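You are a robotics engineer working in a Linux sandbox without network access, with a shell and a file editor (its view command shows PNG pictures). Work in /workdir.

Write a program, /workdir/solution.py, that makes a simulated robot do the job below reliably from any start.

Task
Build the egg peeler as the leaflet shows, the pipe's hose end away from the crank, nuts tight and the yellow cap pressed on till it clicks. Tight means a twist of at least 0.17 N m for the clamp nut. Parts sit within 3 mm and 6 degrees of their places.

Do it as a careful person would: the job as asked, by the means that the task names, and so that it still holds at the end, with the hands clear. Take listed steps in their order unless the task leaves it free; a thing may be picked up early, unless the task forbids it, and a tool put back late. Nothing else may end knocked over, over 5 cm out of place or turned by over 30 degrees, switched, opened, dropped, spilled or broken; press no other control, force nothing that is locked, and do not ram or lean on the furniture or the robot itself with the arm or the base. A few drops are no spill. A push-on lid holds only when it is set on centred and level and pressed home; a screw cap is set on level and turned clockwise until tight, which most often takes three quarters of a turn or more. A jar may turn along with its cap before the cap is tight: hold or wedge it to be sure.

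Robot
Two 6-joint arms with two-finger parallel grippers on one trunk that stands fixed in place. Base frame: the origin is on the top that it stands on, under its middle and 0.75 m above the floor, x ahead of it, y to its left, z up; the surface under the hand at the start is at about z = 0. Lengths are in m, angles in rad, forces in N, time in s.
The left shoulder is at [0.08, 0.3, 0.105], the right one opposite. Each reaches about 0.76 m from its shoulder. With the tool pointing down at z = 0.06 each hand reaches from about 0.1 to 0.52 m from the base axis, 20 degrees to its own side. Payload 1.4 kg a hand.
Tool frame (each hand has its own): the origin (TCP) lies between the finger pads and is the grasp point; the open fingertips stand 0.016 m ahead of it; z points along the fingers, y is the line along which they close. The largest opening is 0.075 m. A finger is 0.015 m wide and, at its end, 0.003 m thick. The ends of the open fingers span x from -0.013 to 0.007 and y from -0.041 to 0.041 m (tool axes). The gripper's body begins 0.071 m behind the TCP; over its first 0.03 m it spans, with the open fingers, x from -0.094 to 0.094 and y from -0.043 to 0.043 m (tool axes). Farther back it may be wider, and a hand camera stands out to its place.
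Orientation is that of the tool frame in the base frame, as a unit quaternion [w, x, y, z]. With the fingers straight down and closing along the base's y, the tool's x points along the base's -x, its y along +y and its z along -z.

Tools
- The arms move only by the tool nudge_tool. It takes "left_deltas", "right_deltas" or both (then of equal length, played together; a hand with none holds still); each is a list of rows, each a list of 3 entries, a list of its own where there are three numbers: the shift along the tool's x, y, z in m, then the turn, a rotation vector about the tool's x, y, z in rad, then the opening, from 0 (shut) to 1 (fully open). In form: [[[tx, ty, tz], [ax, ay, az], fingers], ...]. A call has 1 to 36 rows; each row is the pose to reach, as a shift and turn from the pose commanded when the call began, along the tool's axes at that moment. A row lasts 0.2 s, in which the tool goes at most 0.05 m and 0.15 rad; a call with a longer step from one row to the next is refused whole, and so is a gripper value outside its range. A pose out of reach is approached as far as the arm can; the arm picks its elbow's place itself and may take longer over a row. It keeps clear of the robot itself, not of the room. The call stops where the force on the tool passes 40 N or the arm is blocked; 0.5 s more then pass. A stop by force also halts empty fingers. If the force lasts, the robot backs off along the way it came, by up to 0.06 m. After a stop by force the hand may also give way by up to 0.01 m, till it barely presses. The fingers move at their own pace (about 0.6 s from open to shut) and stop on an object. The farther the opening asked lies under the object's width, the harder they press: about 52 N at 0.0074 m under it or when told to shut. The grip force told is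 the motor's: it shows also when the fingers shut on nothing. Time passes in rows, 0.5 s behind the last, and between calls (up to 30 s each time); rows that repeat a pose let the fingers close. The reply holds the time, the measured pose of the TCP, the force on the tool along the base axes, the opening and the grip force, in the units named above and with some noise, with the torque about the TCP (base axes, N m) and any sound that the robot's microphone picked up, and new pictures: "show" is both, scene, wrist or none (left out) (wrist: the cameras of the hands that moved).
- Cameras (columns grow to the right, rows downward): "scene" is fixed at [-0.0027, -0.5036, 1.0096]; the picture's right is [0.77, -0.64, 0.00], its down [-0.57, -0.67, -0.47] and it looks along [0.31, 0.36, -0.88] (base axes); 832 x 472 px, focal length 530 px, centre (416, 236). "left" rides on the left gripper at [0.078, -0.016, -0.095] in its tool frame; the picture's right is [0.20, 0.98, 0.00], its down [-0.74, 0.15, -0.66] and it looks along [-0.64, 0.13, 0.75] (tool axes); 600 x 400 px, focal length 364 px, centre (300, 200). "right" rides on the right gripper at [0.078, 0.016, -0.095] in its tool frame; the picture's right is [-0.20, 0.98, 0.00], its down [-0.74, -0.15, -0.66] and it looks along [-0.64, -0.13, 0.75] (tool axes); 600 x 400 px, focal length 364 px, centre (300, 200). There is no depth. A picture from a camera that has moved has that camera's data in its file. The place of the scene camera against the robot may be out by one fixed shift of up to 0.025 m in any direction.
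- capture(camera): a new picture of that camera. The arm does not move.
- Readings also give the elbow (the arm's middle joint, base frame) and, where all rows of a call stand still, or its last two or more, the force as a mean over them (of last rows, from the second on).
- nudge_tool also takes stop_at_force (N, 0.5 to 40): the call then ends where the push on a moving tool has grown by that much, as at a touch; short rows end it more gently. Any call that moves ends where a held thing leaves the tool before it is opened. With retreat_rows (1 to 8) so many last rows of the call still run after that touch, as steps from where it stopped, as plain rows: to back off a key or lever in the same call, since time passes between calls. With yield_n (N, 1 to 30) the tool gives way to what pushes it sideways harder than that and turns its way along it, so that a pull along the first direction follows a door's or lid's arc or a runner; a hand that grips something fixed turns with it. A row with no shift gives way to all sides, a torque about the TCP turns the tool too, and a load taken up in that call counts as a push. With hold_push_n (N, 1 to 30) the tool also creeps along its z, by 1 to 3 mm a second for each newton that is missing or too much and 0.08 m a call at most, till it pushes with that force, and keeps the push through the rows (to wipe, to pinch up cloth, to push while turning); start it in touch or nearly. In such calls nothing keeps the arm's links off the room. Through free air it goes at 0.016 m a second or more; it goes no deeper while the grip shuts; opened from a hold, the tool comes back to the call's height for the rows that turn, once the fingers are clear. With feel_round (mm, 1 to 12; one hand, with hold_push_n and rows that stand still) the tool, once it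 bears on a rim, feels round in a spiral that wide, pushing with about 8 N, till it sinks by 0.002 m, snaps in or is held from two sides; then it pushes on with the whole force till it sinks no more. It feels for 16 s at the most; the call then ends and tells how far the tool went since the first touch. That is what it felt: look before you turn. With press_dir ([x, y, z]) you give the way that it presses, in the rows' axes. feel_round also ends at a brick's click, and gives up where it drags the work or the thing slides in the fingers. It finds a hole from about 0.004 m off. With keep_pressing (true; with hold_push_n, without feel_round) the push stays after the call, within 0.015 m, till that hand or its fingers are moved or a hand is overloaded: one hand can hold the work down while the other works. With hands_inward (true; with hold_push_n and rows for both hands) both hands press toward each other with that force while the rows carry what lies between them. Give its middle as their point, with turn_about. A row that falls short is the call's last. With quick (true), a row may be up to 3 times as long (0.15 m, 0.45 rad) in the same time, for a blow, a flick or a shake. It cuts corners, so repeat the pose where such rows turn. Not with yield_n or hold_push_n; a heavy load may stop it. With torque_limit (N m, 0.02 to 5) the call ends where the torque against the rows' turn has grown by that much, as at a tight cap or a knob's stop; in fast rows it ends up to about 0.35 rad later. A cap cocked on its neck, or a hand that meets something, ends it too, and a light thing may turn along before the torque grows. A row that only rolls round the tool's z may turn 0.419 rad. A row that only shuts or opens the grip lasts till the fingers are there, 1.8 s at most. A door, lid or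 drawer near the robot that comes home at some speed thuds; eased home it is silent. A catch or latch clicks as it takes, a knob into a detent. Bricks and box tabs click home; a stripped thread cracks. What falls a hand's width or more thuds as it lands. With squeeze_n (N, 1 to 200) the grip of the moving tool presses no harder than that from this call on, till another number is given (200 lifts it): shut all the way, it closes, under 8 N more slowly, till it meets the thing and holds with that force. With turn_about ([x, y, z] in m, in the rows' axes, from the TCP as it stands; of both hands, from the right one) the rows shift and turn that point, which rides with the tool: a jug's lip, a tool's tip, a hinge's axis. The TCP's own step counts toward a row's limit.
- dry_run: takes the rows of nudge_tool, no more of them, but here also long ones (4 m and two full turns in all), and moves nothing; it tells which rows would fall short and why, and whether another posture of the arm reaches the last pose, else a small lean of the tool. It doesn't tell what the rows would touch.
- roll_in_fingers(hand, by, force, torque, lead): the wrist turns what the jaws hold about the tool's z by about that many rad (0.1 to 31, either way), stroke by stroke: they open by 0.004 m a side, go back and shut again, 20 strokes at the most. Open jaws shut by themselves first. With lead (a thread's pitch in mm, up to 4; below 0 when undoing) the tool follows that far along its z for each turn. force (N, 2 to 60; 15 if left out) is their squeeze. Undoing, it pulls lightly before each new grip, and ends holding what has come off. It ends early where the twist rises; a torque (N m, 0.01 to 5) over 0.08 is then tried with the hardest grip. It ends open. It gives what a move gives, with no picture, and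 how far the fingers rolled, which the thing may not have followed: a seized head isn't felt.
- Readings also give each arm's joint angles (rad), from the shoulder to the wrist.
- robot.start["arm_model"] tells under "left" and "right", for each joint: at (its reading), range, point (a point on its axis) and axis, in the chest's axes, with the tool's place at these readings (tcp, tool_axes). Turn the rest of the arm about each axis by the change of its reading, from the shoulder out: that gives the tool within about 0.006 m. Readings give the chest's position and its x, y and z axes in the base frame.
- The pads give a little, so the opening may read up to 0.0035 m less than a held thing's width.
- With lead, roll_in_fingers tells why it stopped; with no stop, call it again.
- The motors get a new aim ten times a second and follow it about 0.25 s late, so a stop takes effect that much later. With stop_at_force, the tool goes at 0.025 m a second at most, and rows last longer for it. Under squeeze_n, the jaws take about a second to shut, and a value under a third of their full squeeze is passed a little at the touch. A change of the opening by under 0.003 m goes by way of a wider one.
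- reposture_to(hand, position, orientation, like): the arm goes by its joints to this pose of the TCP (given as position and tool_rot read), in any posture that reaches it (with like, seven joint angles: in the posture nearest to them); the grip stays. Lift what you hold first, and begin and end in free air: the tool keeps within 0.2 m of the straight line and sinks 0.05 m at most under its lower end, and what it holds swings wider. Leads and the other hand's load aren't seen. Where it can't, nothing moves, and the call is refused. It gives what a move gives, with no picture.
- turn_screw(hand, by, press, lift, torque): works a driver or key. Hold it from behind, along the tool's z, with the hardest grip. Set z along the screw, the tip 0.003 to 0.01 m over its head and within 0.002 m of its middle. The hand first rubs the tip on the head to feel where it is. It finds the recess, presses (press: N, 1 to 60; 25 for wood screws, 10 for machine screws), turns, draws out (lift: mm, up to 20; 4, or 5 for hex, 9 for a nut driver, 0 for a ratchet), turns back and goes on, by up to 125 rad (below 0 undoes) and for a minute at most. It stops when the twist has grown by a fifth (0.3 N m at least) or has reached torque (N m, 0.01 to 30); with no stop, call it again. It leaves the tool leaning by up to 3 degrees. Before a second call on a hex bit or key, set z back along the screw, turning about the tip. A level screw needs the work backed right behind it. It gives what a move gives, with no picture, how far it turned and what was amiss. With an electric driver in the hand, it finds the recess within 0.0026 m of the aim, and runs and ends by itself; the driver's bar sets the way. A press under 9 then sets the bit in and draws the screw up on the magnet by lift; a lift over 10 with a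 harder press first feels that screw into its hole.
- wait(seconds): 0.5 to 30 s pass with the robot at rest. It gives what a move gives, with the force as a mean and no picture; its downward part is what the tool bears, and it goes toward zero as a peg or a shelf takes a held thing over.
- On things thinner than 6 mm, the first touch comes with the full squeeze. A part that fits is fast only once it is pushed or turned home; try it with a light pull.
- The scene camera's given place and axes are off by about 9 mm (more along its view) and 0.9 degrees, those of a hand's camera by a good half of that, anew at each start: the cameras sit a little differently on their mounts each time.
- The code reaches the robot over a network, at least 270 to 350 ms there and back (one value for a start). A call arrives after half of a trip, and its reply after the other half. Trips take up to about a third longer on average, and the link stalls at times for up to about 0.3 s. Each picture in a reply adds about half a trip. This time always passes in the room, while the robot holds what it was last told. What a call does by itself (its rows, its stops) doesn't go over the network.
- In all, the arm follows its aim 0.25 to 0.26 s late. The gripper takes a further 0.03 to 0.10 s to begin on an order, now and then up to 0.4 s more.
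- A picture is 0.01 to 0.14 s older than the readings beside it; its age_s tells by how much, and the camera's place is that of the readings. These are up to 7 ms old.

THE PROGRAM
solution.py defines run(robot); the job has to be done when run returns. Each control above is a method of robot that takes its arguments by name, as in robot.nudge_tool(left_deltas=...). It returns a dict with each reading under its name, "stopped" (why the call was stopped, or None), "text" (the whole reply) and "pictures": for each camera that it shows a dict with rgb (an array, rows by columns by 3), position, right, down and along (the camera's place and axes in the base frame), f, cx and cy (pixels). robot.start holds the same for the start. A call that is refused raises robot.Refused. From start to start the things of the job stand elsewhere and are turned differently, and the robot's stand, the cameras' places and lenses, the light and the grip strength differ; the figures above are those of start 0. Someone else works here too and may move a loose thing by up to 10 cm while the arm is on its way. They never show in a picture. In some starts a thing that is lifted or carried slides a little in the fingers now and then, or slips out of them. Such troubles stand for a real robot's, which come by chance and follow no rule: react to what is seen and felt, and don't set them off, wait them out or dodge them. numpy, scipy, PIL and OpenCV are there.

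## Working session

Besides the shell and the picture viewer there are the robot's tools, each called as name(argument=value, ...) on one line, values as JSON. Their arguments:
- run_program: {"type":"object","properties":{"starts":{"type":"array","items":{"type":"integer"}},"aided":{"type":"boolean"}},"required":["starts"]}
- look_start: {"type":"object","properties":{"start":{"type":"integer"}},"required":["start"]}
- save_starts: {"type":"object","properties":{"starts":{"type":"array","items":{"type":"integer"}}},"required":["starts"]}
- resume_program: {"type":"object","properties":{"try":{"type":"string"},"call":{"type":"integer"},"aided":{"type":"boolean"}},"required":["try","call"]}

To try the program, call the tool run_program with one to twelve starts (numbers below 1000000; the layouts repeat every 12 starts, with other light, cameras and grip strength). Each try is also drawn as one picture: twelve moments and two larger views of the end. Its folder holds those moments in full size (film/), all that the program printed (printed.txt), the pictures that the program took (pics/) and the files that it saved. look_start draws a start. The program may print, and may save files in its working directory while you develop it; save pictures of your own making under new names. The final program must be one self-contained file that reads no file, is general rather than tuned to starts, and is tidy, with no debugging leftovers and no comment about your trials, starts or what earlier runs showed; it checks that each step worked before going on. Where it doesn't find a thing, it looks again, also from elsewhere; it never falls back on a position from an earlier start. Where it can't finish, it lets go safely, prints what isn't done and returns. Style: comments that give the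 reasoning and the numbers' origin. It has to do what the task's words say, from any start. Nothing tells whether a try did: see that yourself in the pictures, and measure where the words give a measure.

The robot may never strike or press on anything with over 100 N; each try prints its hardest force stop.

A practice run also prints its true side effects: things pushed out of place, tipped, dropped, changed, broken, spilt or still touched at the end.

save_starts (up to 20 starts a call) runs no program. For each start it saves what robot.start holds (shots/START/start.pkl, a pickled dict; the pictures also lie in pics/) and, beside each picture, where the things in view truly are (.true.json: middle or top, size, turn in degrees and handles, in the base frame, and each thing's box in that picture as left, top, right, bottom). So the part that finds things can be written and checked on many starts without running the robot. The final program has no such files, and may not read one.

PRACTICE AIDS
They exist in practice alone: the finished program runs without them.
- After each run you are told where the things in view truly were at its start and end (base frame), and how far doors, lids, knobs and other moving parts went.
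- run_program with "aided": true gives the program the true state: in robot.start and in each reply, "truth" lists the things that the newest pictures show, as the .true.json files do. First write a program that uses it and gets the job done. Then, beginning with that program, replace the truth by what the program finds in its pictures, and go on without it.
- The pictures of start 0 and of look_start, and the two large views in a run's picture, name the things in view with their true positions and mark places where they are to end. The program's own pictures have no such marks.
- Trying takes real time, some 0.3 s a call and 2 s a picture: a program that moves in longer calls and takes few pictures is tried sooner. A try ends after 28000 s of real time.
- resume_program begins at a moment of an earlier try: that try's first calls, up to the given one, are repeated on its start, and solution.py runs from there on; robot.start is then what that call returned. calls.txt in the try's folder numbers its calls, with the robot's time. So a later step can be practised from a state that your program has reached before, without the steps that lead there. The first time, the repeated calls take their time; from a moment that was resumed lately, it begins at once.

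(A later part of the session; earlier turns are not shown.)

```bash
cd /workdir; cat src/k_fit.py src/l_job.py; cat devtools.py
```

```text
# ---------------------------------------------------------------- fitting parts to the frame

# How a guard goes into its slots, which are 5.6 mm wide and end 69.5 mm from the middle. Leaning by
# 12 degrees, its lowest edge may land anywhere in a slot or on the near lip, and can go 8 mm deep.
# Each move gives the two ends of that edge (mm from the middle between the slots' tops: toward the
# first end, the way it leans, up), a force (N), and the end that pushes with it.
GUARD_LEAN = 12 * DEG
SLOTTING = [([(65.5, -1.2, 3), (-71.5, -1.2, 13)], (0, 0, 0), 0),
            ([(65.5, -1.2, -2), (-71.5, -1.2, 9)], (0, 0, -1.3), 0),
            ([(69.5, 2.3, -3), (-67.5, -1.2, 9)], (1.8, 2, -2), 0),
            ([(69.3, 1.3, -7.5), (-67.5, -1.2, 5)], (0.8, 0, -1.2), 0),
            ([(69.3, 1.3, -7.5), (-67.5, -1.2, -2)], (0.8, 0, -1), 1),
            ([(69.3, 1.3, -7.5), (-67.5, 2.3, -3)], (0.8, 2, -1.3), 1),
            ([(69.0, 1.3, -7.5), (-68.0, 1.3, -7.5)], (0.3, 0, -1.2), 1)]


class Fitter(Hands):

    def seat_pose(self, step, height):
        return self.scene.frame.pose @ shift(z=height) @ step.seat

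    def seating(self, arm, step):
        """The best tool pose for putting the load, as it is held now, on its seat."""
        tools = (GRASPS[step.kind].symmetries @ inv(arm.hold))[None]
        cost = self.seating_costs(arm, step, tools, np.array([arm.width]), self.relief(arm), True)[0]
        tools = self.seat_pose(step, 0) @ tools[0]
        if not np.isfinite(cost.min()):
            arm.setbacks += [T for T in tools[::1 + len(tools) // 12] if T[2, 2] < -0.3]
            raise Trouble(f"the {step.kind.name} can't be fitted as it is held")
        return tools[np.argmin(cost + 0.5 * np.linalg.norm(tools[:, :3, :3] - arm.tool[:3, :3], axis=(1, 2)))]

    def onto(self, arm, step, height):
        """The tool pose that has the load so much over its seat, turned no more than it must be."""
        return step.kind.nearest(self.seat_pose(step, height), arm.tool @ arm.hold) @ inv(arm.hold)

    def off_seat(self, step, T, height):
        """How far a part at T is from being so much over its seat: a shift and a turn."""
        return gap_between(T, step.kind.nearest(self.seat_pose(step, height), T))

    def clear_view(self, view):
        """That view if it shows enough of the frame past the load, else one from a little aside."""
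        arm, whole, relief = view.arm, self.scene.assembly(), self.relief(view.arm)

        def worth(q):
            imagined = copy.copy(view)
            imagined.joints = q
            imagined.refresh()
            return min(imagined.edges_of(whole, self.scene.frame.pose, arm.held(imagined), 300)[1], 0.4)

        if worth(view.joints) > 0.22:
            return view
        options = [(0.0, view.joints)]
        for far, angle in itertools.product((0.05, 0.09, 0.14), np.arange(0, 360, 45) * DEG):
            q = self.over(arm, shift(far * np.cos(angle), far * np.sin(angle)) @ view.tool, 0.015)
            if arm.ease(q) > 0.03 and crowding(arm.hand, q) < -0.01 \
                    and clearance(relief, arm.true_tool(q[None]), arm.gap, 6, arm.load_points()) > 0.012:
                options.append((worth(q) - 1.5 * far, q))
        self.go(arm, max(options, key=lambda option: option[0])[1])
        return self.look(arm)

    def bring(self, arm, step):
        """Carry the load to just over its seat; tell how well the frame's place is known there."""
        self.go(arm, self.over(arm, shift(z=step.entry) @ self.seating(arm, step), 0.042))
        view = self.look(arm)
        self.fit_load(view)
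        known = self.place_frame(self.clear_view(view))
        self.go(arm, arm.joints_for(shift(z=step.entry + 5 * MM) @ self.seating(arm, step)))
        return known

    def line_up(self, arm, known, goal):
        """Hold the load where goal() says, by the latest pictures, within the parts' millimetre of play."""
        for _ in range(3):
            view = self.look(arm)
            self.fit_load(view)
            before, known = self.scene.frame.pose, self.fit_frame(view, known)
            self.settle(arm, goal(), 1.2 * MM)
            note("  off", gap_between(arm.tool, goal()) * U)
            if FRAME.apart(self.scene.frame.pose, before) < 1.2 * MM:
                break

    def height(self, arm, step):
        return self.off_seat(step, arm.tool @ arm.hold, 0)[2]

    def along_guide(self, arm, step, height):
        """Like `onto`, but straight under a load that has entered: its guide knows best."""
        return shift(*self.off_seat(step, arm.tool @ arm.hold, 0)[:2]) @ self.onto(arm, step, height)

    def lower(self, arm, step, aside):
        """Lower the load, most gently over the first 12 mm, where it may catch. It is pushed with
        4 N where it sticks, and onto a seat that is to bear it."""
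        first = max(min(self.height(arm, step), step.entry) - 12 * MM, step.release)
        entered = self.sink(arm, shift(*aside) @ self.onto(arm, step, first), 5 * MM)
        for _ in range(3):
            down = entered and self.sink(arm, self.along_guide(arm, step, step.release), 12 * MM)
            height = self.height(arm, step)
            if not down or step.release < step.rest + 5 * MM:
                self.push(arm, self.along_guide(arm, step, max(height - MM, step.release)), -4 * EZ)
            entered = self.height(arm, step) < height - 4 * MM
            if down or not entered:
                break
        note(" down", self.off_seat(step, arm.tool @ arm.hold, step.release) * U, arm.force, self.stopped[:60])

    def is_down(self, arm, step):
        self.fit_load(self.look(arm))
        off = self.off_seat(step, arm.tool @ arm.hold, step.release)
        return np.linalg.norm(off[:2]) < 5 * MM and off[2] < 4 * MM and np.linalg.norm(off[3:]) < 4 * DEG

    def drop_in(self, arm, step, known, attempt):
        """Lower the load straight onto its seat. Where it catches, lift it off and try 2 mm aside:
        the arm is too soft to drag it there."""
        self.line_up(arm, known, lambda: self.onto(arm, step, step.entry + 3 * MM))
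        aside = np.zeros(3)
        for angle in (0, 180, 90, 270, None):
            self.lower(arm, step, aside)
            if self.is_down(arm, step):
                return True
            off = self.off_seat(step, arm.tool @ arm.hold, 0)
            if angle is None or np.linalg.norm(off[3:]) > 6 * DEG or np.linalg.norm(off[:2]) > 7 * MM:
                return False
            angle += 45 * attempt + 90 * (step.kind is PAN)  # the pan has least play across the frame
            aside = self.scene.frame.pose[:3, :3] @ rot(EZ * angle * DEG) @ EX * 2 * MM
            self.relax(arm)
            self.glide(arm, shift(*aside) @ self.onto(arm, step, off[2] + 6 * MM), keep=0)
            self.settle(arm, shift(*aside) @ self.onto(arm, step, off[2] + 6 * MM), 0.9 * MM)

    def aslant(self, arm, step, signs, ends):
        """The tool pose that has the guard leaning, with the ends of its lowest edge at places as
        in SLOTTING, and those places. `signs` tell which end goes first and which way it leans."""
        first, second = np.array(ends) * [*signs, 1] * MM + (82 * MM - step.seat[2, 3]) * EZ
        R = swing(EX, unit(first - second) * signs[0]) @ rot(-EX * signs[1] * GUARD_LEAN)
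        T = self.seat_pose(step, 0) @ pose(R, first) @ shift(*GUARD.shape.corners.min(0) * [*signs, -1])
        return GUARD.nearest(T, arm.tool @ arm.hold) @ inv(arm.hold), apply(self.seat_pose(step, 0), [first, second])

    def slot_in(self, arm, step, known, attempt):
        """A guard has under a millimetre of play and no chamfers, and its slots are out of sight. So
        it goes in aslant, one end after the other, and is pushed against their walls to find them."""
        bias = np.array([0, (0, -1.5, 1.5)[attempt], 0])
        choices = list(itertools.product(BOTH, BOTH))
        tools = np.array([[self.aslant(arm, step, signs, SLOTTING[0][0])[0] for signs in choices]])
        cost = grasp_costs(arm, np.eye(4), tools, np.array([arm.width]), self.relief(arm), 0, True)[0]
        # The end nearer to the fingers goes first, and in turn the other if that fails.
        first = np.sign(apply(inv(self.seat_pose(step, 0)), arm.tool[:3, 3])[0]) * (-1) ** attempt
        signs = choices[np.argmin(np.minimum(cost, 50) + [3 * (end != first) for end, _ in choices])]
        note("  slot", signs, cost, first)
        self.glide(arm, shift(z=3 * MM) @ self.aslant(arm, step, signs, SLOTTING[0][0])[0])
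        self.line_up(arm, known, lambda: self.aslant(arm, step, signs, SLOTTING[0][0] + bias)[0])
        for ends, force, end in SLOTTING[1:]:
            T, places = self.aslant(arm, step, signs, ends + bias)
            self.push(arm, T, self.scene.frame.pose[:3, :3] @ (np.array(force) * [*signs, 1]), places[end])
            reached = apply(arm.tool @ inv(T), places)
            note("   ends", (apply(inv(self.seat_pose(step, 0)), reached) / MM * [*signs, 1]).ravel(), arm.force)
            if np.linalg.norm((reached - places)[:, :2], axis=1).max() > 7.5 * MM:  # it has slid over a wall
                return False
        self.glide(arm, self.along_guide(arm, step, self.height(arm, step)), keep=0)
        self.lower(arm, step, np.zeros(3))
        return self.is_down(arm, step)

    def insert(self, arm, step):
        for attempt in range(3):
            if (self.slot_in if step.kind is GUARD else self.drop_in)(arm, step, self.bring(arm, step), attempt):
                return
            self.relax(arm)
            self.rise(arm, step.entry + 0.015 - self.height(arm, step))
        arm.setbacks.append(self.onto(arm, step, 0))
        raise Trouble(f"the {step.kind.name} does not go onto its seat")

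    def see_on_seat(self, view, thing, step, expected):
        """Find a part that has been let go at its seat, or has stuck on the way down to it."""
        hiders = self.scene.hiders(view, self.seat_pose(step, 0), thing.kind.radius, [thing] + self.scene.of(TRAY))
        best = None
        for height in [expected, *np.arange(0, step.entry + 5 * MM, 5 * MM)]:
            match = rate(view, thing.kind, self.seat_pose(step, height), hiders, (5, 3, 1.5, 0.8), leeway(1, 3, 2, 2))
            if best is None or match.score > best.score + 0.08:
                best = match
            if best.score > 0.6:
                break
        if thing.kind.long:
            shifted = [rate(view, thing.kind, best.pose @ shift(x * MM), hiders, (4, 2.5, 1.5, 0.8), leeway(2, 2, 1, 1))
                       for x in (0, -6, 6, -12, 12, -18, 18)]
            best = max(shifted, key=lambda match: match.score + 0.015 * (match is shifted[0]))
            note("   along", np.array([m.score for m in shifted]) * 100, np.array([self.off_seat(step, m.pose, 0)[:3] @ self.scene.frame.pose[:3, 0] for m in shifted]) / MM)
        note(" seated", thing.kind.name, best.score, best.share, self.off_seat(step, best.pose, expected) * U)
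        return best

    def check_seat(self, arm, thing, step):
        """Count a part as fitted if it is seen within the task's 3 mm and safely within its 6 degrees.
        Lengthwise, its neighbours keep a long part within those 3 mm or else 10 mm off."""
        thing.pose, views = self.seat_pose(step, step.rest), []
        for _ in range(3):
            views.append(self.view_of(thing, arm, views) if views or thing.kind.long else self.look(arm))
            self.place_frame(views[-1])
            match = self.see_on_seat(views[-1], thing, step, step.rest)
            off = self.off_seat(step, match.pose, step.rest)
            apart = off[:3] @ self.scene.frame.pose[:3, :3] * [0.6 if thing.kind.long else 1, 1, 1]
            if match.score > 0.33 and np.linalg.norm(apart) < 3 * MM and np.linalg.norm(off[3:]) < 5 * DEG:
                thing.seat, thing.pose = shift(z=step.rest) @ step.seat, self.seat_pose(step, step.rest)
                return
            if len(views) > 1 and match.score > 0.5:
                break
        if match.score < 0.33:
            raise Missing(thing)
        thing.pose = match.pose
        raise Trouble(f"the {thing.kind.name} is not down on its seat")

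    def plan_strokes(self, nut, step):
        """The arm, and the tool poses over the nut's seat, of the longest easy clockwise stroke.
        The hand stays 2.5 mm high, so that the pads cover the nut all along its 6 mm of thread."""
        leans = turns(1, np.pi + np.arange(-50, 51, 5) * DEG) @ shift(PAD_MIDDLE, 0, -11 * MM)
        tools = shift(z=2.5 * MM) @ turns(2, -np.arange(0, 2 * np.pi, STROKE_STEP)) @ leans[:, None]
        best = (0,)
        for arm in self.arms:
            cost = np.tile(grasp_costs(arm, self.seat_pose(step, 0), tools, np.full(len(tools), NUT_OPENING),
                                       self.relief(arm, [nut]), 0.004), 2)
            for n in range(4, 20):
                worst = sliding_window_view(cost, n, axis=1).max(-1)
                k, first = np.unravel_index(worst.argmin(), worst.shape)
                worth = (n - 1) / (2.5 + worst[k, first])
                if worth > best[0]:
                    best = worth, arm, tools[k, np.arange(first, first + n) % tools.shape[1]]
        if len(best) == 1:
            raise Trouble("no hand can turn the nut")
        return best[1:]

    def stroke(self, arm, tools):
        """Turn the nut through these poses or till it resists, open and go back; tell how far
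        it went, and whether its twist stopped it."""
        self.settle(arm, tools[0], 1.8 * MM)
        start, path = arm.tool, arm.joints_for(tools)
        path += joint_angles(arm.hand, arm.aim) - arm.joints
        rows = np.linspace(0, len(path) - 1, int(strides(tools).sum() / 0.93) + 2)
        ahead = [np.interp(rows, np.arange(len(path)), angles) for angles in path.T]
        arm.opening = 0.0
        self.play({arm: np.array([arm.aim, *tool_pose(arm.hand, np.transpose(ahead))[1:]])}, torque_limit=NUT_TWIST)
        turned, stopped = -gap_between(arm.tool, start)[5], self.stopped
        note("   stroke", turned / DEG, gap_between(arm.tool, start)[:3] / MM, arm.gap / MM, arm.torque[2], stopped[:70])
        if not arm.grips or (stopped and "torque" not in stopped):
            raise Trouble("the fingers came off the nut")
        arm.opening = NUT_OPENING / FULL_GAP
        back = path[max(int(turned / STROKE_STEP - 0.5), 0)::-1]
        self.play({arm: np.array([arm.aim, *paced(arm.hand, np.r_[[joint_angles(arm.hand, arm.aim)], back], 2.4)])},
                  quick=True)
        return turned, bool(stopped)

    def tighten(self, nut, step):
        arm, tools = self.plan_strokes(nut, step)
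        note("TURN", arm.hand, len(tools) * 7.5 - 7.5, (self.seat_pose(step, 0) @ tools[0])[:3, 2] * 10, tools[0][:3, 3] / MM)
        arm.opening = NUT_OPENING / FULL_GAP
        self.go(arm, self.over(arm, self.seat_pose(step, 0) @ tools[len(tools) // 2], 0.03))
        self.place_frame(self.look(arm))
        tools = self.seat_pose(step, 0) @ tools
        self.go(arm, self.over(arm, tools[0], 0.022))
        self.descend(arm, tools[0], 0.025)
        total, held_fast = 0.0, 0
        while held_fast < 2:  # the second stroke in a row that the twist stops has to stop at once
            if total > 11 * 2 * np.pi or (QUICK and total > QUICK):
                if QUICK:
                    return self.rise(arm, 0.04)
                raise Trouble("the nut turns without getting tight")
            turned, resisted = self.stroke(arm, tools)
            total += turned + 5 * DEG
            held_fast = resisted * (held_fast + 1 if turned < 15 * DEG else 1)
        self.rise(arm, 0.04)
        nut.seat = step.seat
        view = self.look(arm)
        self.place_frame(view)
        match = self.see_on_seat(view, nut, step, 0)
        note("TIGHT", total / 2 / np.pi)
        if match.score < 0.33 or self.off_seat(step, match.pose, 0)[2] > 2.5 * MM:
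            raise Trouble("the nut resists before it is down")

    def press_home(self, arm, step):
        """Press the cap on while the fingers keep it level, 3 N harder each time; its catch takes about 11 N."""
        T = self.along_guide(arm, step, self.height(arm, step) - MM)
        for force in range(7, 29, 3):
            self.push(arm, T, -force * EZ)
            note("  press", force, arm.force, self.off_seat(step, arm.tool @ arm.hold, 0) * U, self.heard, self.stopped[:60])
            if "snap" in self.heard or "click" in self.heard:
                return
        arm.setbacks.append(T)
        raise Trouble("the cap has not clicked")


STROKE_STEP = 7.5 * DEG
NUT_OPENING = 0.029  # 3 mm to spare on each side of a nut
NUT_TWIST = 0.32  # the task's 0.17 N m, and up to 0.1 N m that the wrist's friction adds to the reading
QUICK = 0


# ---------------------------------------------------------------- the job

class Job(Fitter):

    def __init__(self, robot):
        super().__init__(robot)
        self.placed = {}  # the part that is on each step's seat
        self.done = set()

    def choose(self, steps):
        """Of the parts and seats that are left of one stage, the pair to begin with."""
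        kind = steps[0].kind
        if not self.scene.loose(kind):
            self.seek(kind, [])
        things = self.scene.loose(kind)
        if not things:
            raise Trouble(f"no {kind.name} is to be seen")
        if len(things) == len(steps) == 1:
            return things[0], steps[0]
        costs = np.minimum([[self.plan(thing, step, False).cost for step in steps] for thing in things], 15)
        i, j = min(zip(*linear_sum_assignment(costs)), key=lambda pair: costs[pair])
        return things[i], steps[j]

    def advance(self, steps):
        """Do one of these steps, or bring a part nearer to its seat."""
        step = next((step for step in steps if step in self.placed), None)
        if step is None:
            thing, step = self.choose(steps)
            carry = self.pick(thing, step)
            if carry.stop is not None:
                return self.set_down(carry.arm, carry.stop)
            self.heard = ""
            self.insert(carry.arm, step)
            if step.kind is CAP:
                self.press_home(carry.arm, step)
            self.let_go(carry.arm)
            if step.kind is not CAP:  # its click has told that it is home
                self.check_seat(carry.arm, thing, step)
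            self.placed[step], self.regrasps = thing, 0
        thing = self.placed[step]
        if step.kind is NUT:
            self.tighten(thing, step)
        thing.seat, thing.pose = step.seat, self.seat_pose(step, 0)
        self.done.add(step)

    def free_hands(self):
        """Take each hand off whatever it is at. A load that has slipped out is returned, with the
        way that it was carried."""
        lost = []
        for arm in self.arms:
            if arm.load and not arm.grips:
                lost.append((arm.load, np.linspace(arm.load.place, (arm.tool @ arm.hold)[:3, 3], 8)))
                arm.load = None
            if not arm.load and arm.opening == 0:
                self.let_go(arm)
            elif clearance(self.relief(), arm.tool[None], arm.gap, 4, arm.load_points()) < 0.012:
                self.relax(arm)
                self.lift_clear(arm)
        return lost

    def recover(self, trouble):
        """Get back to empty hands and a true picture of the table."""
        lost = self.free_hands()
        thing = getattr(trouble, "thing", None)
        if thing is self.scene.frame:
            self.seek_frame()
        elif thing is not None and thing in self.scene.things:
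            lost.append((thing, [thing.place]))
            if isinstance(trouble, Missing):
                self.scene.mirages.append(thing)
        for thing, _ in lost:
            self.scene.things.remove(thing)
        for arm in self.arms:
            if arm.load:
                self.fit_load(self.look(arm))
                self.set_down(arm, arm.load.pose)
        for thing, places in lost:
            self.seek(thing.kind, places)

    def build(self, steps):
        """Do one stage of the leaflet, taking up again whatever goes wrong."""
        trouble = None
        for _ in range(8 + 4 * len(steps)):
            try:
                if trouble:
                    self.recover(trouble)
                    trouble = None
                self.advance([step for step in steps if step not in self.done])
            except (Trouble, ValueError) as new:  # the latter comes of sums with a pose that is out of reach
                note("TROUBLE", new)
                trouble = new
            if self.done.issuperset(steps):
                return
        raise trouble or Trouble(f"the {steps[0].kind.name} can't be brought to its seat")

    def stand_clear(self):
        self.free_hands()
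        for arm in self.arms:
            if arm.load:
                self.put_back(arm)
        self.park(self.arms)


def run(robot):
    job = Job(robot)
    try:
        job.survey()
        for steps in STAGES:
            job.build(steps)
    except (Trouble, ValueError) as trouble:
        left = [step.kind.name for steps in STAGES for step in steps if step not in job.done]
        print(f"Gave up, as {trouble}. Not done: {', '.join(left)}.")
    try:
        job.stand_clear()
    except Trouble as trouble:
        print(f"The hands are not clear: {trouble}.")
from lib import *
OFF={'drive roller':14,'idle roller':3.5,'spray pipe':-15.7}
def true_centre(th):
    k=th.kind; c={'bearing clamp':(0,0,12),'crank wheel':(0,0,10)}.get(k.name,(OFF.get(k.name,0),0,0)); return apply(th.pose,np.array(c)*MM)
def report(sc,TR):
    used=set(); out=[]
    for th in sc.things:
        if th.kind not in PARTS: out.append(f'{th.kind.name[:4]}{th.belief:.2f}@{th.place[0]*1000:.0f},{th.place[1]*1000:.0f},{heading(th.pose[:,0])/DEG:.0f}'); continue
        c=true_centre(th); C=[(np.linalg.norm(c-t['centre']),i) for i,t in enumerate(TR) if t['name']==th.kind.name]
        d,i=min(C) if C else (9,-1); nm=th.kind.name.split()[-1][:4]
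        if d<0.02: used.add(i); out.append(f'{nm}{th.belief:.2f}'+(f'({d*1000:.0f})' if d>0.004 else ''))
        else: out.append(f'!!{nm}{th.belief:.2f}@{c[0]*1000:.0f},{c[1]*1000:.0f},{c[2]*1000:.0f}')
    print('  ',' '.join(out)); print('   MISSED',[(t['name'],t['centre']) for i,t in enumerate(TR) if i not in used and t['name'] in KINDS and 'frame' not in t['name']],'lack',[k.name for k in sc.missing(PARTS)])
class Spy:
    """wraps the robot: keeps replies"""
    def __init__(s,r): s._r=r; s.start=r.start; s.Refused=r.Refused; s.log=[r.start]; s.n=0
    def __getattr__(s,n):
        f=getattr(s._r,n)
        def g(**kw):
            r=f(**kw); s.n+=n!='dry_run'; r['call']=(s.n,n,{k:v for k,v in kw.items() if 'deltas' not in k}); s.log.append(r); return r
        return g
import io
class _P(pickle.Pickler):
    def persistent_id(s,o):
        if isinstance(o,Kind): return ('k',o.name)
        if isinstance(o,Shape):
            for k in KINDS.values():
                if k.shape is o: return ('s',k.name)
            for h,x in FITTED_TRAYS.items():
                if x is o: return ('t',h)
        if isinstance(o,(Spy,Fake)): return ('r',0)
        if isinstance(o,(View,Overhead,Relief)): return ('n',0)
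class _U(pickle.Unpickler):
    def persistent_load(s,p): return {'k':lambda:KINDS[p[1]],'s':lambda:KINDS[p[1]].shape,'t':lambda:FITTED_TRAYS[p[1]],'r':lambda:s.robot,'n':lambda:None}[p[0]]()
def save_job(J,f):
    with open(f,'wb') as o: _P(o).dump(J)
def open_job(f,robot):
    with open(f,'rb') as o: u=_U(o); u.robot=robot; J=u.load()
    for a in J.arms: a.__dict__.setdefault('setbacks',[]); a.__dict__.setdefault('width',0.)
    for p in J.viewpoints.values(): p.__dict__.setdefault('freshness',np.ones(len(p.postures)))
    return J
def views_of(L,J):
    V=[]
    for r in L[1:]:
        for arm in J.arms:
            if arm.hand in r.get('pictures',{}): arm.read(r); V.append(View(r['pictures'][arm.hand],arm,arm.joints,arm.gap)); V[-1].n=r['call'][0]
    return V
import traceback
def short_trace(e):
    fr=traceback.extract_tb(e.__traceback__); print('EXC',repr(e)[:300],' < '.join(f'{f.name}:{f.lineno}' for f in fr[::-1][:5]),'|',fr[-1].line)
def resumed(robot,f,n):
    robot=Spy(robot); robot.n=n; J=open_job('/workdir/runs/'+f,robot); return robot,J
def mark(J,name=None):
    save_job(J,f'job{J.robot.n}.pkl'); print('MARK',J.robot.n,name or '')
def last_truth(robot,name):
    for r in robot.log[::-1]:
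        T=[t for t in r.get('truth',[]) if name in t['name']]
        if T: return [(t['centre'],t['yaw'],t.get('tilt')) for t in T]
def dump(robot): pickle.dump(robot.log,open('log.pkl','wb'))
import lib, copy as _copy
class Spy2(Spy):
    """also snapshots the job at every picture, keeps pictures as JPEG, logs notes to a file"""
    job=None
    def __getattr__(s,n):
        f=getattr(s._r,n)
        def g(**kw):
            r=f(**kw); s.n+=n!='dry_run'; q=dict(r); q['call']=(s.n,n,{k:(v if 'deltas' not in k else (len(v),v[-1])) for k,v in kw.items()}); s.t=r.get('t',getattr(s,'t',0))
            if r.get('pictures'):
                q['pictures']={h:dict(p,rgb=cv2.imencode('.jpg',p['rgb'],[cv2.IMWRITE_JPEG_QUALITY,96,cv2.IMWRITE_JPEG_SAMPLING_FACTOR,cv2.IMWRITE_JPEG_SAMPLING_FACTOR_444])[1]) for h,p in r['pictures'].items()}
                J=_copy.copy(s.job); J.viewpoints={}; J.pictures=None; J.sightings=[]; b=io.BytesIO(); _P(b).dump(J); q['job']=b.getvalue()
            if r.get('heard') or (r.get('stopped') and 'torque' not in r['stopped'] and 'amount asked' not in r['stopped']): lib.note('   !',r.get('heard') or '',(r.get('stopped') or '')[:150])
            q['aims']={a.hand:a.aim for a in s.job.arms}; q['rows']={k:v for k,v in kw.items() if 'deltas' in k}; s.write(q); s.last=r; return r
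        return g
    def write(s,q):
        with open('log.pkl','ab') as f: pickle.dump(q,f)
ALLSTEPS=[st for steps in STAGES for st in steps]
_pid=_P.persistent_id; _pl=_U.persistent_load
_P.persistent_id=lambda s,o: ('st',ALLSTEPS.index(o)) if isinstance(o,Step) else _pid(s,o)
_U.persistent_load=lambda s,p: ALLSTEPS[p[1]] if p[0]=='st' else _pl(s,p)
def state(L,n,back=0):
    """job and views at the last picture call <= n"""
    r=[r for r in L[1:] if 'job' in r and r['call'][0]<=n][-1-back]; u=_U(io.BytesIO(r['job'])); u.robot=None; J=u.load(); V=[]
    for arm in J.arms:
        arm.read(r)
        if arm.hand in r['pictures']: V.append(View(dict(r['pictures'][arm.hand],rgb=cv2.imdecode(r['pictures'][arm.hand]['rgb'],1)),arm,arm.joints,arm.gap))
    J.reply=r
    return J,V
def load_log(run):
    f=open(glob.glob(f'/workdir/runs/{run}/log.pkl')[0],'rb'); L=[]
    while True:
        try: L.append(pickle.load(f))
        except Exception: return L[0] if isinstance(L[0],list) else L
def drive(robot,quick=0,stages=None,final=True,then=None):
    spy=Spy2(robot); out=open('notes.txt','w',buffering=1); brief=[]; lib.QUICK=quick
    def note_(*a):
        s=' '.join((f'{x:.2f}' if isinstance(x,(float,np.floating)) else '['+' '.join(f'{y:.1f}' for y in x)+']' if isinstance(x,np.ndarray) else str(x)) for x in a)
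        out.write(f'{spy.n} {spy.__dict__.get("t",0):.0f} {s}\n')
        if a[0]=='TROUBLE': brief.append(f'{spy.n}:{str(a[1])[:70]}')
    lib.note=note_; t0=time.time()
    J=spy.job=Job(spy); spy.write({k:v for k,v in robot.start.items() if k!='pictures'})
    try:
        J.survey(); note_('SURVEYED',[(t.kind.name.split()[-1],int(t.place[0]*1000),int(t.place[1]*1000),round(t.belief,2)) for t in J.scene.things],'lack',[k.name for k in J.scene.missing(PARTS)])
        for i,steps in enumerate(STAGES):
        if then: then(J)
    except Exception as e:
        short_trace(e); out.write(traceback.format_exc())
    try:
        J.stand_clear()
        if final:
            for k in range(2): J.look_at(around(apply(J.scene.frame.pose,FRAME.shape.body),0.02),J.arms)
            J.park(J.arms)
    except Exception as e: short_trace(e)
    print('done',len(J.done),'calls',spy.n,'t',spy.t,'real',int(time.time()-t0),'|',' | '.join(brief)[:600])
```

```bash
cd /workdir; cat src/i_survey.py; cat mock.py; cat summ.py
```

```text
# ---------------------------------------------------------------- looking around

# Places on the table, 2 cm apart, that one of the arms can reach.
CELLS = np.array([(x, y, 0.012) for x in np.arange(0.02, 0.73, 0.02) for y in np.arange(-0.66, 0.67, 0.02)])
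CELLS = CELLS[np.min([np.linalg.norm(CELLS - BASE[hand], axis=1) for hand in HANDS], axis=0) < 0.64]
CELLS = CELLS[np.min([np.linalg.norm(CELLS - T[:3, 3], axis=1) for _, T in ROBOT_PARTS], axis=0) > 0.06]

# Until they have been found, the frame and the parts may stand anywhere, and the leaflet anywhere
# at the back. While both arms move, each keeps to its half; else the other one is parked.
ANYTHING_LOW = (Shape([box((-100, 760), (-700, 700), (0, 108))]), np.eye(4))
ANY_LEAFLET = (Shape([slab((-700, 700), [(-480, 0), (-630, 270), (-760, 270), (-760, 0)])]), turn(EZ, np.pi / 2))
FENCE = Shape([box((-100, 430), (-40, 40), (0, 600))])
PARKED = {hand: np.array([1.0 * side, -0.3, 1.6, 1.3, 0, 0]) for hand, side in SIDE.items()}
PARKED_ARM = Shape([box((-105, 110), (-48, 48), (0, 420)), box((110, 340), (-60, 60), (0, 420))])


def sharpness(points, cameras):
    """How well, from 0 to 1, cameras [..., 4, 4] show things at points, by distance and slant."""
    sight = np.float32(points) - np.float32(cameras[..., None, :3, 3])
    far = np.linalg.norm(sight, axis=-1)
    return np.minimum((0.27 / far) ** 2, 1) * ramp(-sight[..., 2] / far, 0.2, 0.6)


def rough_frames(view):
    """Poses that the frame may have in a picture; its two piers look alike from either end."""
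    found = [T for _, T in Overhead(view, ROBOT_PARTS).search(FRAME, 0)[:3]]
    return found + [T @ shift(sum(PIERS) * MM) @ turn(EZ, np.pi) for T in found]


def around(places, spread):
    """Weights for CELLS: high near the places, and a little everywhere."""
    apart = np.linalg.norm(CELLS[:, None, :2] - np.array(places)[:, :2], axis=2).min(1)
    return np.exp(-0.5 * (apart / spread) ** 2) + 0.012


class Viewpoints:
    """Postures from which one arm can look at the table, on its own side and over everything."""

    def __init__(self, arm):
        self.arm = arm
        low, high = (-1.7, 0.1, 0.24, 2.0, -1.0, -2.0), (1.7, 0.44, 0.52, 3.5, 1.0, 2.0)
        q = bend_arm(*np.random.default_rng(0).uniform(low, high, (40000, 6)).T)
        q = q[(ease(q) > 0.1) & (crowding(arm.hand, np.nan_to_num(q)) < -0.01)][:6000]
        relief = Relief(ROBOT_PARTS + [ANYTHING_LOW, ANY_LEAFLET, (FENCE, shift(y=-0.04 * SIDE[arm.hand]))])
        self.postures = q[clearance(relief, arm.true_tool(q), FULL_GAP, 14) > 0.03][:1500]
        # Directions from the camera, in steps of 10 pixels, in which the fingers leave the view free.
        slopes = np.stack([*np.meshgrid(np.arange(-29, 30), np.arange(-19, 16)), np.full((35, 59), 36.4)], -1)
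        rays = apply(arm.mount, slopes.reshape(-1, 3))
        hidden = np.any([shape.hides(apply(inv(T), rays), apply(inv(T), arm.mount[:3, 3]), 3 * MM)
                         for shape, T in fingers_at(np.eye(4), FULL_GAP)], axis=0)
        self.free = np.pad(~hidden.reshape(35, 59), 1)
        self.freshness = np.ones(len(self.postures))

    def take(self, number):
        """That posture. It and those near it are passed over for the next few pictures."""
        eyes = self.cameras()[:, :3, 3]
        near = np.exp(-(np.linalg.norm(eyes - eyes[number], axis=1) / 0.07) ** 2)
        self.freshness = (0.1 + 0.9 * self.freshness) * (1 - near)
        return self.postures[number]

    def cameras(self):
        return self.arm.true_tool(self.postures) @ self.arm.mount

    def sights(self, points):
        """How well each posture shows each point."""
        cameras = np.float32(self.cameras())
        X = (np.float32(points) - cameras[:, None, :3, 3]) @ cameras[:, :3, :3]
        u, v = (np.clip(36.4 * X[..., k] / np.maximum(X[..., 2], 1e-3) + middle, 0, 2 * middle).astype(int)
                for k, middle in ((0, 30), (1, 20)))
        return self.free[np.minimum(v, 36), u] * sharpness(points, cameras)


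class Lookout(Rig):
    """The robot with its picture of the table, and the ways to keep that up to date."""

    def __init__(self, robot):
        super().__init__(robot)
        self.scene = Scene()
        self.viewpoints = {arm: Viewpoints(arm) for arm in self.arms}
        self.sightings = []

    def relief(self, arm=None, without=(), both=False):
        """What an arm has to keep clear of; the other arm is parked, unless both move."""
        bodies = self.scene.bodies(without) + [ANY_LEAFLET] * bool(self.scene.missing([LEAFLET]))
        bodies += [ANYTHING_LOW] * bool(self.scene.missing([FRAME]))
        for hand in HANDS:
            if arm and hand != arm.hand:
                bodies.append((FENCE, shift(y=0.04 * SIDE[hand])) if both else
                              (PARKED_ARM, shift(*BASE[hand]) @ turn(EZ, PARKED[hand][0])))
        return Relief(bodies)

    def park(self, arms):
        for arm in arms:
            if np.abs(arm.joints - PARKED[arm.hand]).max() > 0.1:
                self.travel({arm: (PARKED[arm.hand], self.relief())})

    def go(self, arm, q):
        self.park([other for other in self.arms if other is not arm])
        self.travel({arm: (q, self.relief(arm))})

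    def look_from(self, goals):
        """Send arms to postures on their own sides, and take a picture with each."""
        self.travel({arm: (q, self.relief(arm, both=len(goals) > 1)) for arm, q in goals.items()})
        return self.looks(list(goals))

    def look_at(self, unseen, arms):
        """Take the pictures that show the most of what is unseen (a weight for each of CELLS,
        which is lowered by as much as they do show)."""
        goals, left, open_ = {}, unseen.copy(), unseen > 0.01 * unseen.max()
        for arm in arms:
            points = self.viewpoints[arm]
            sights = points.sights(CELLS[open_])
            way = np.abs(points.postures - arm.joints).max(1)
            best = (sights @ np.float32(left[open_]) * (1 - 0.04 * way) * points.freshness).argmax()
            goals[arm] = points.take(best)
            left[open_] *= 1 - 0.8 * sights[best]
        views = self.look_from(goals)
        for view in views:
            unseen *= self.left_unseen(view)
        return views

    def view_of(self, thing, arm, earlier=()):
        """A picture that shows a thing whole and near, from another side than the earlier ones, and
        if it can be by this arm. How far along itself a long thing lies shows only from its side."""
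        points, axis = apply(thing.pose, thinned(thing.shape.corners, 30)) + 3 * MM * EZ, thing.pose[:3, 0]
        bodies, options = [(shape, inv(T)) for shape, T in self.scene.bodies([thing])], []
        for looker, viewpoints in self.viewpoints.items():
            sights, cameras = viewpoints.sights(points), viewpoints.cameras()
            ways = unit(thing.place - cameras[:, :3, 3])
            worth = ((sights > 0).mean(1) ** 3 * sights.mean(1) * (1 + viewpoints.freshness) * (1 + 2 * (looker is arm))
                     / (8 + np.abs(viewpoints.postures - looker.joints).max(1) + 8 * looker.reluctance(cameras @ inv(looker.mount))))
            if thing.kind.long:
                worth *= (0.1 + ramp(np.abs(ways @ axis), 0.6, 0.15)) * (0.3 + ramp(np.abs(ways @ np.cross(axis, EZ)), 0.1, 0.5))
            for view in earlier:
                worth *= 0.1 + ramp(np.linalg.norm(ways - unit(thing.place - view.eye), axis=1), 0.15, 0.7)
            for k in np.argsort(worth)[-15:]:
                hidden = np.any([shape.hides(apply(back, points), apply(back, cameras[k, :3, 3]))
                                 for shape, back in bodies], axis=0)
                options.append((worth[k] * (1.05 - hidden.mean()) ** 2, looker, k))
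        _, looker, k = max(options, key=lambda option: option[0])
        looker.opening = 1.0
        self.go(looker, self.viewpoints[looker].take(k))
        return self.look(looker)

    def study(self, thing, arm):
        """Bring a loose part's pose up to date with two pictures."""
        views = [self.view_of(thing, arm)]
        views.append(self.view_of(thing, arm, views))
        self.scene.follow_trays(views)
        found = self.scene.reconsider(thing, views)
        note(" study", thing.kind.name, [view.arm.hand[0] for view in views], found.belief, gap_between(thing.kind.nearest(found.pose, thing.pose), thing.pose) * U, [int(1000 * np.linalg.norm(view.eye - thing.place)) for view in views])
        if found.belief < 0.3:
            raise Missing(thing)
        thing.pose = thing.kind.nearest(found.pose, thing.pose)

    def left_unseen(self, view):
        """What a picture leaves of the chance that something lies at each of CELLS unnoticed."""
        left = 1 - 0.8 * view.shows(CELLS, self.scene.bodies(self.scene.of(TRAY))) * sharpness(CELLS, view.pose)
        for leaflet in self.scene.of(LEAFLET):
            x, y, _ = apply(inv(leaflet.pose), CELLS).T
            left[(x > 0.18) | ((x > 0.03) & (np.abs(y) < 0.2))] = 0
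        return left

    def survey(self):
        views = self.find_frame()
        views += self.study_frame()
        unseen = np.ones(len(CELLS))
        for view in views:
            view.refresh()
            unseen *= self.left_unseen(view)
        for _ in range(4):
            views += self.look_at(unseen, self.arms)
        self.search((TRAY, LEAFLET, *PARTS), unseen, views)

    def find_frame(self):
        """Look at the middle of the table till the frame shows whole. The first pictures also
        tell where each camera sits on its gripper."""
        unseen = np.exp(-0.5 * (((CELLS - [0.35, 0, 0]) / [0.12, 0.17, 1]) ** 2).sum(1))
        views, mounts, found = [], {}, []
        for round_ in range(8):
            new = self.look_at(unseen, self.arms)
            views += new
            for view in new:
                mount, score = measure_mount(view)
                if score > mounts.get(view.arm, 0):
                    mounts[view.arm], view.arm.measured_mount = score, mount
                    view.arm.set_errors(view.arm.errors)
                view.refresh()
                found += [(rate(view, FRAME, T, ROBOT_PARTS, (8, 5, 3, 1.5, 0.8), UNCALIBRATED), view)
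                          for T in rough_frames(view)]
            match, view = max(found, key=lambda entry: entry[0].score * ramp(entry[0].share, 0.3, 0.9))
            if round_ > 0 and match.score * ramp(match.share, 0.3, 0.9) > 0.68 - 0.03 * round_:
                self.sightings.append(sighting(view, match))
                self.scene.things.append(Thing(FRAME, calibrate(self.arms, self.sightings)))
                self.sight_frame([other for other in views if other is not view])
                return views
        raise Trouble("the frame is not to be seen")

    def sight_frame(self, views):
        """Calibrate the arms further with those of the views that show the frame well."""
        frame = self.scene.frame
        for view in views:
            view.refresh()
            matches = [rate(view, FRAME, T, ROBOT_PARTS, (8, 5, 3, 1.5, 0.8), UNCALIBRATED)
                       for T in (frame.pose, slid(view, FRAME.shape, frame.pose, 0.04))]
            match = max(matches, key=lambda match: match.score)
            if match.score > 0.6 and match.share > 0.4:
                self.sightings.append(sighting(view, match))
                frame.pose = calibrate(self.arms, self.sightings)

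    def study_frame(self):
        """Look at the frame from postures that differ as much as they can in every joint."""
        views, tried = [], {arm: [s.joints for s in self.sightings if s.arm is arm] for arm in self.arms}
        for round_ in range(7):
            if round_ >= 3 and min(sum(s.arm is arm for s in self.sightings) for arm in self.arms) >= 5:
                break
            goals = {}
            for arm, points in self.viewpoints.items():
                sights = points.sights(apply(self.scene.frame.pose, thinned(FRAME.shape.edges, 60)[:, :3]))
                worth = (sights > 0).mean(1) ** 3 * sights.mean(1) ** 0.5
                good = points.postures[np.argsort(worth)[-70:]]
                apart = (good[:, None] - np.array(tried[arm] + [np.full(6, 9)])) * [1, 1, 1, 1, 1, 0.4]
                goals[arm] = good[np.linalg.norm(apart, axis=2).min(1).argmax()]
                tried[arm].append(goals[arm])
            views += self.look_from(goals)
            self.sight_frame(views[-2:])
        return views

    def search(self, kinds, unseen, views):
        """Find what is missing of these kinds, in the views given and in as many more as it takes.
        The longer it takes, the fainter a find will do; each is checked from close by later."""
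        overheads = []
        for least in (0.56, 0.54, 0.5, 0.46, 0.42, 0.38, 0.34, 0.34):
            hiders = self.scene.bodies(self.scene.of(TRAY))
            overheads += [Overhead(view, hiders) for view in views[len(overheads):]]
            self.scene.find([kind for kind in kinds if kind.facing], views, overheads, least - 0.14)
            self.scene.find([kind for kind in kinds if not kind.facing], views, overheads, least)
            if not self.scene.missing(kinds):
                return
            for _ in range(2):
                views += self.look_at(unseen, self.arms)

    def seek(self, kind, places):
        """Search for what is missing of one kind, at first around some places."""
        self.park(self.arms)
        for arm in self.arms:
            arm.opening = 1.0
        unseen = around(places, 0.06) if len(places) else np.ones(len(CELLS))
        self.search([kind], unseen, self.look_at(unseen, self.arms) + self.look_at(unseen, self.arms))

    def fit_frame(self, view, known, starts=()):
        """The frame with all that is on it, as one more picture shows it. `known` is the inverse
        variance of its pose so far; the new one is returned."""
        frame = self.scene.frame
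        hiders = self.scene.hiders(view, frame.pose, FRAME.radius, [frame] + self.scene.fitted) + view.arm.held(view)
        matches = [fit(view, self.scene.assembly(), T, known, (5, 3, 1.5, 0.8), hiders) for T in (frame.pose, *starts)]
        match = max(matches, key=lambda match: match.score + 0.05 * (match is matches[0]))
        note("  frame", match.score, match.share, gap_between(match.pose, frame.pose) * U)
        moved = np.linalg.norm(match.pose[:3, 3] - frame.place)
        if match.score < 0.25 + min(10 * moved, 0.08) and match.share > 0.15:  # chance edges give up to 0.2
            raise Missing(frame)
        self.scene.move_frame(match.pose)
        return np.linalg.inv(np.linalg.inv(match.certainty + known) + np.linalg.inv(leeway(0.3, 0.3, 0.1, 0.1)))

    def place_frame(self, view):
        """The same for a first picture from another posture, in which the arm's errors differ."""
        start = slid(view, self.scene.assembly(), self.scene.frame.pose, 0.012, view.arm.held(view))
        return self.fit_frame(view, leeway(1.5, 1, 0.3, 0.4), [start])

    def seek_frame(self):
        self.park(self.arms)
        frame, whole = self.scene.frame, self.scene.assembly()
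        unseen = around(apply(frame.pose, FRAME.shape.body), 0.03)
        for _ in range(6):
            found = [fit(view, whole, T, leeway(25, 1.5, 0.4, 8), (8, 5, 3, 1.5, 0.8), ROBOT_PARTS)
                     for view in self.look_at(unseen, [arm for arm in self.arms if not arm.load])
                     for T in [frame.pose] + rough_frames(view)]
            match = max(found, key=lambda match: match.score * ramp(match.share, 0.3, 0.7))
            note("  seek frame", match.score, match.share, gap_between(match.pose, frame.pose) * U)
            if match.score * ramp(match.share, 0.3, 0.7) > 0.48:
                return self.scene.move_frame(laid_flat(match.pose))
        raise Missing(frame)


UNCALIBRATED = leeway(30, 30, 6, 10)  # how far off a picture can be before the arm is calibrated
from devtools import *
import lay
class Mock:
    class Refused(Exception): pass
    def __init__(s,n):
        s.start=pickle.load(open(f'/workdir/shots/{n}/start.pkl','rb')); s.cmd={}; s.gap={}; s.t=0; s.n=0; s.strokes=0; s.presses=0; s.fail=set()
        for h in HANDS: s.cmd[h]=Arm(h,s.start).reading; s.gap[h]=0.075
    def reposture_to(s,hand,position,orientation,like):
        s.cmd[hand]=pose(Rotation.from_quat(np.roll(orientation,-1)).as_matrix(),position); return s.nudge_tool()
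    def dry_run(s,**k): return {'text':'ok'}
    def nudge_tool(s,show='none',**k):
        r={'stopped':None,'pictures':{}}; s.n+=1; s.t+=0.85
        for h in HANDS:
            rows=k.get(h+'_deltas')
            if rows:
                assert len(rows)<=36; s.t+=0.2*len(rows)
                P=np.array([np.eye(4)]+[pose(rot(a),p) for p,a,o in rows]); m=3 if k.get('quick') else 1
                if (strides(P)*0.94).max()>m: raise s.Refused(f'step {strides(P).max():.2f} row {strides(P).argmax()} of {len(rows)}')
                s.cmd[h]=s.cmd[h]@P[-1]; o=rows[-1][2]*0.075
                if o>0: s.gap[h]=o; s.__dict__['o'+h]=o
                else:
                    f=sys._getframe(4); s.gap[h]=f.f_locals['carry'].width-0.001 if f.f_code.co_name=='pick' else s.gap[h] if s.gap[h]<s.__dict__.get('o'+h,0) else max(s.__dict__.get('o'+h,0)-0.0095,0)
                if 'torque_limit' in k:
                    s.strokes+=1
                    if s.strokes>=3: r['stopped']='torque'; s.cmd[h]=s.cmd[h]@inv(P[-1])
                    if s.strokes==4: s.strokes=0
                if any(f.name=='press_home' for f in traceback.extract_stack()): r['heard']='snap'
                if show!='none': r['pictures'][h]={'rgb':np.full((400,600,3),128,np.uint8),'f':364,'cx':300,'cy':200}; C=s.cmd[h]@camera_mount(h); r['pictures'][h].update(right=C[:3,0],down=C[:3,1],along=C[:3,2])
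            x,y,z,w=Rotation.from_matrix(s.cmd[h][:3,:3]).as_quat()
            r.update({h+'_tool_rot':[w,x,y,z],h+'_position':s.cmd[h][:3,3].copy(),h+'_finger_gap':s.gap[h],h+'_contact_force':[0,0,0],h+'_wrist_torque':[0,0,0],h+'_joint angles':[0]*7})
        return r
def fakefit(view,shape,T,prior,blurs=0,hiders=(),expected=None): return Match(T,0.7,view.edges_of(shape,T,hiders,300)[1],np.eye(6)*1e6)
def scene_of(J,s):
    f=f'/workdir/runs/009_start{s}/things.pkl'; sc=J.scene
    TR=truths(pickle.load(open(f'/workdir/runs/009_start{s}/log.pkl','rb')))+lay.things(s); TR=list({(t['name'],*np.round(t['centre'],2)):t for t in TR}.values())
    get=lambda n:[t for t in TR if t['name']==n]
    fr=get('peeler frame')[0]; sc.things.append(Thing(FRAME,shift(*fr['centre'][:2])@turn(EZ,fr['yaw']*DEG)))
    g=min(get('side guard'),key=lambda t:t['centre'][0])['centre']; sc.things.append(Thing(LEAFLET,shift(g[0]+0.12,g[1]+0.27))); d=get('drive roller')[0]
    t=Thing(TRAY,shift(g[0]-0.055,g[1]-0.05)); t.shape=FITTED_TRAYS['right']; sc.things.append(t)
    Td=shift(*d['centre'])@turn(EZ,d['yaw']*DEG)@shift(x=-0.014); t=Thing(TRAY,laid_flat(Td@turn(EZ,np.pi/2)@shift(0.011,-0.012))); t.shape=FITTED_TRAYS['left']; sc.things.append(t)
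    for k in PARTS:
        for t in get(k.name):
            c={'bearing clamp':(0,0,12),'crank wheel':(0,0,10)}.get(k.name,(OFF.get(k.name,0),0,0))
            R=turn(EZ,t['yaw']*DEG)@turn(EY,np.pi/2*(t['tilt']>70 and k in (NUT,SPACER,CAP)))
            th=Thing(k,shift(*t['centre'])@R@shift(*-np.array(c)*MM),1)
            if sc.missing([k]) and not any(th.overlaps(o) for o in sc.of(k)): sc.things.append(th)
    lack=[k.name for k in sc.missing(PARTS)]
    for k in sc.missing(PARTS):
        while sc.missing([k]): sc.things.append(Thing(k,J.stops(k,J.relief(),k.rests[0])[2],1))
    return lack
if __name__=='__main__':
  lib.fit=fakefit; lib.slid=lambda v,s,T,*a:T; lib.rate=lambda v,k,T,h,b,p:fakefit(v,k.shape,T,p,b,h); lib.Lookout.seek=lambda s,k,p:None
  def _push(s,arm,T,force,place=None):
    if not np.isfinite(arm.lead(arm.joints_for(T),force,np.zeros(3))).all(): print('NANPUSH')
    return s.aim_at(arm,arm.joints_for(T),0.18)
  lib.Rig.push=_push; lib.Arm.orders=lambda s,a:a
  for s in map(int,sys.argv[2:]):
    R=Mock(s); J=Job(R); t0=time.time(); print('==',s,'lack',scene_of(J,s)); out=[]
    def nt(*a):
        if sys.argv[1]=='v' and not a[0].startswith(' ') or sys.argv[1]=='vv': note(*a)
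        if a[0]=='PICK': out.append(f"{a[1].split()[-1][:3]}{a[2][0].upper()}{a[3]:.0f}"+('>' if a[-1] is not False else ''))
        if a[0]=='TURN': out.append(f"t{a[1][0]}{a[2]}")
        if a[0]=='TROUBLE':
            out.append(f"!{a[1]}"[:60])
            if sys.argv[1]!='q': short_trace(a[1]); globals()['TB']=a[1].__traceback__; raise KeyboardInterrupt
    lib.note=nt
    for steps in STAGES:
        try: J.build(steps)
        except Trouble as e: out.append('FAIL')
        except KeyboardInterrupt:
            while TB.tb_next: TB=TB.tb_next
            v=TB.tb_frame.f_locals
            if 'near' in v: k=(v['near']-v['allowed']).min(1).argmax(); note(v['arm'].hand,v['start'],v['goal'],v['near'][k]/MM,len(v['near']),v['tools'][k,[0,-1],:3,3]/MM)
            break
    J.stand_clear() if sys.argv[1]=='q' else 0; print(' '.join(k for k,_ in itertools.groupby(out)),'| t',int(R.t),'calls',R.n,'cpu',int(time.time()-t0),flush=True)
import sys,re,glob
for d in sorted(glob.glob(f'/workdir/runs/{sys.argv[1]}*'),key=lambda d:int(d.split('start')[1])):
    out=[]; 
    try: lines=open(d+'/notes.txt').read().split('\n')
    except OSError: continue
    for l in lines:
        m=re.match(r'(\d+) (\d+) +(.*)',l)
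        if not m: continue
        n,t,s=m.groups(); v=lambda k=3,i=0:' '.join(re.findall(r'\[([^]]*)\]',s)[i].split()[:k])
        if s.startswith('PICK'):
            w=re.match(r'PICK (.*) (left|right) (\S+)',s); out.append(f"\n {n}/{t}s {w[1].split()[-1]} {w[2][0].upper()}{float(w[3]):.0f}"+('' if s.endswith('False') else '>'))
        elif s.startswith('down'): out.append(f'd{v().split()[2]}')
        elif s.startswith('wriggled'): out.append(f'w{v().split()[2]}')
        elif s.startswith('seated'): out.append(f'ok{s.split("[")[0].split()[-2]}({v()})')
        elif s.startswith('TROUBLE'): out.append(f'!!{n}:{s[8:48]}')
        elif s.startswith('!'): out.append(f'[{n}:{re.sub(r"stopped in row . .(left|right) hand.: ","",s[1:].strip())[:45]}]')
        elif s.startswith('load'):
            x=[float(a) for a in v(6).split()]
            if max(map(abs,x[:3]))>4 or max(map(abs,x[3:]))>4 or float(s.split()[1])<0.35: out.append(f'<{n}:load {s.split()[1]} {max(map(abs,x[:3])):.0f}mm {max(map(abs,x[3:])):.0f}d>')
        elif s.startswith('TURN'): out.append('T'+s.split()[1][0]+s.split()[2][:-3])
        elif s.startswith('TIGHT'): out.append('tight'+s.split()[1])
        elif s.startswith('SURVEYED'): out.append(f'survey {t}s lack'+s.split('lack')[1])
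        elif s.startswith('PUT'): out.append('putback')
    o=' '.join(out)
    if len(sys.argv)>2: o='\n'.join(l for i,l in enumerate(o.split('\n')) if i==0 or re.search(r'!!|\[\d|<| w-?\d|putback',l))
    print('==',d.split('/')[-1],o,'\n end',n,t)
```

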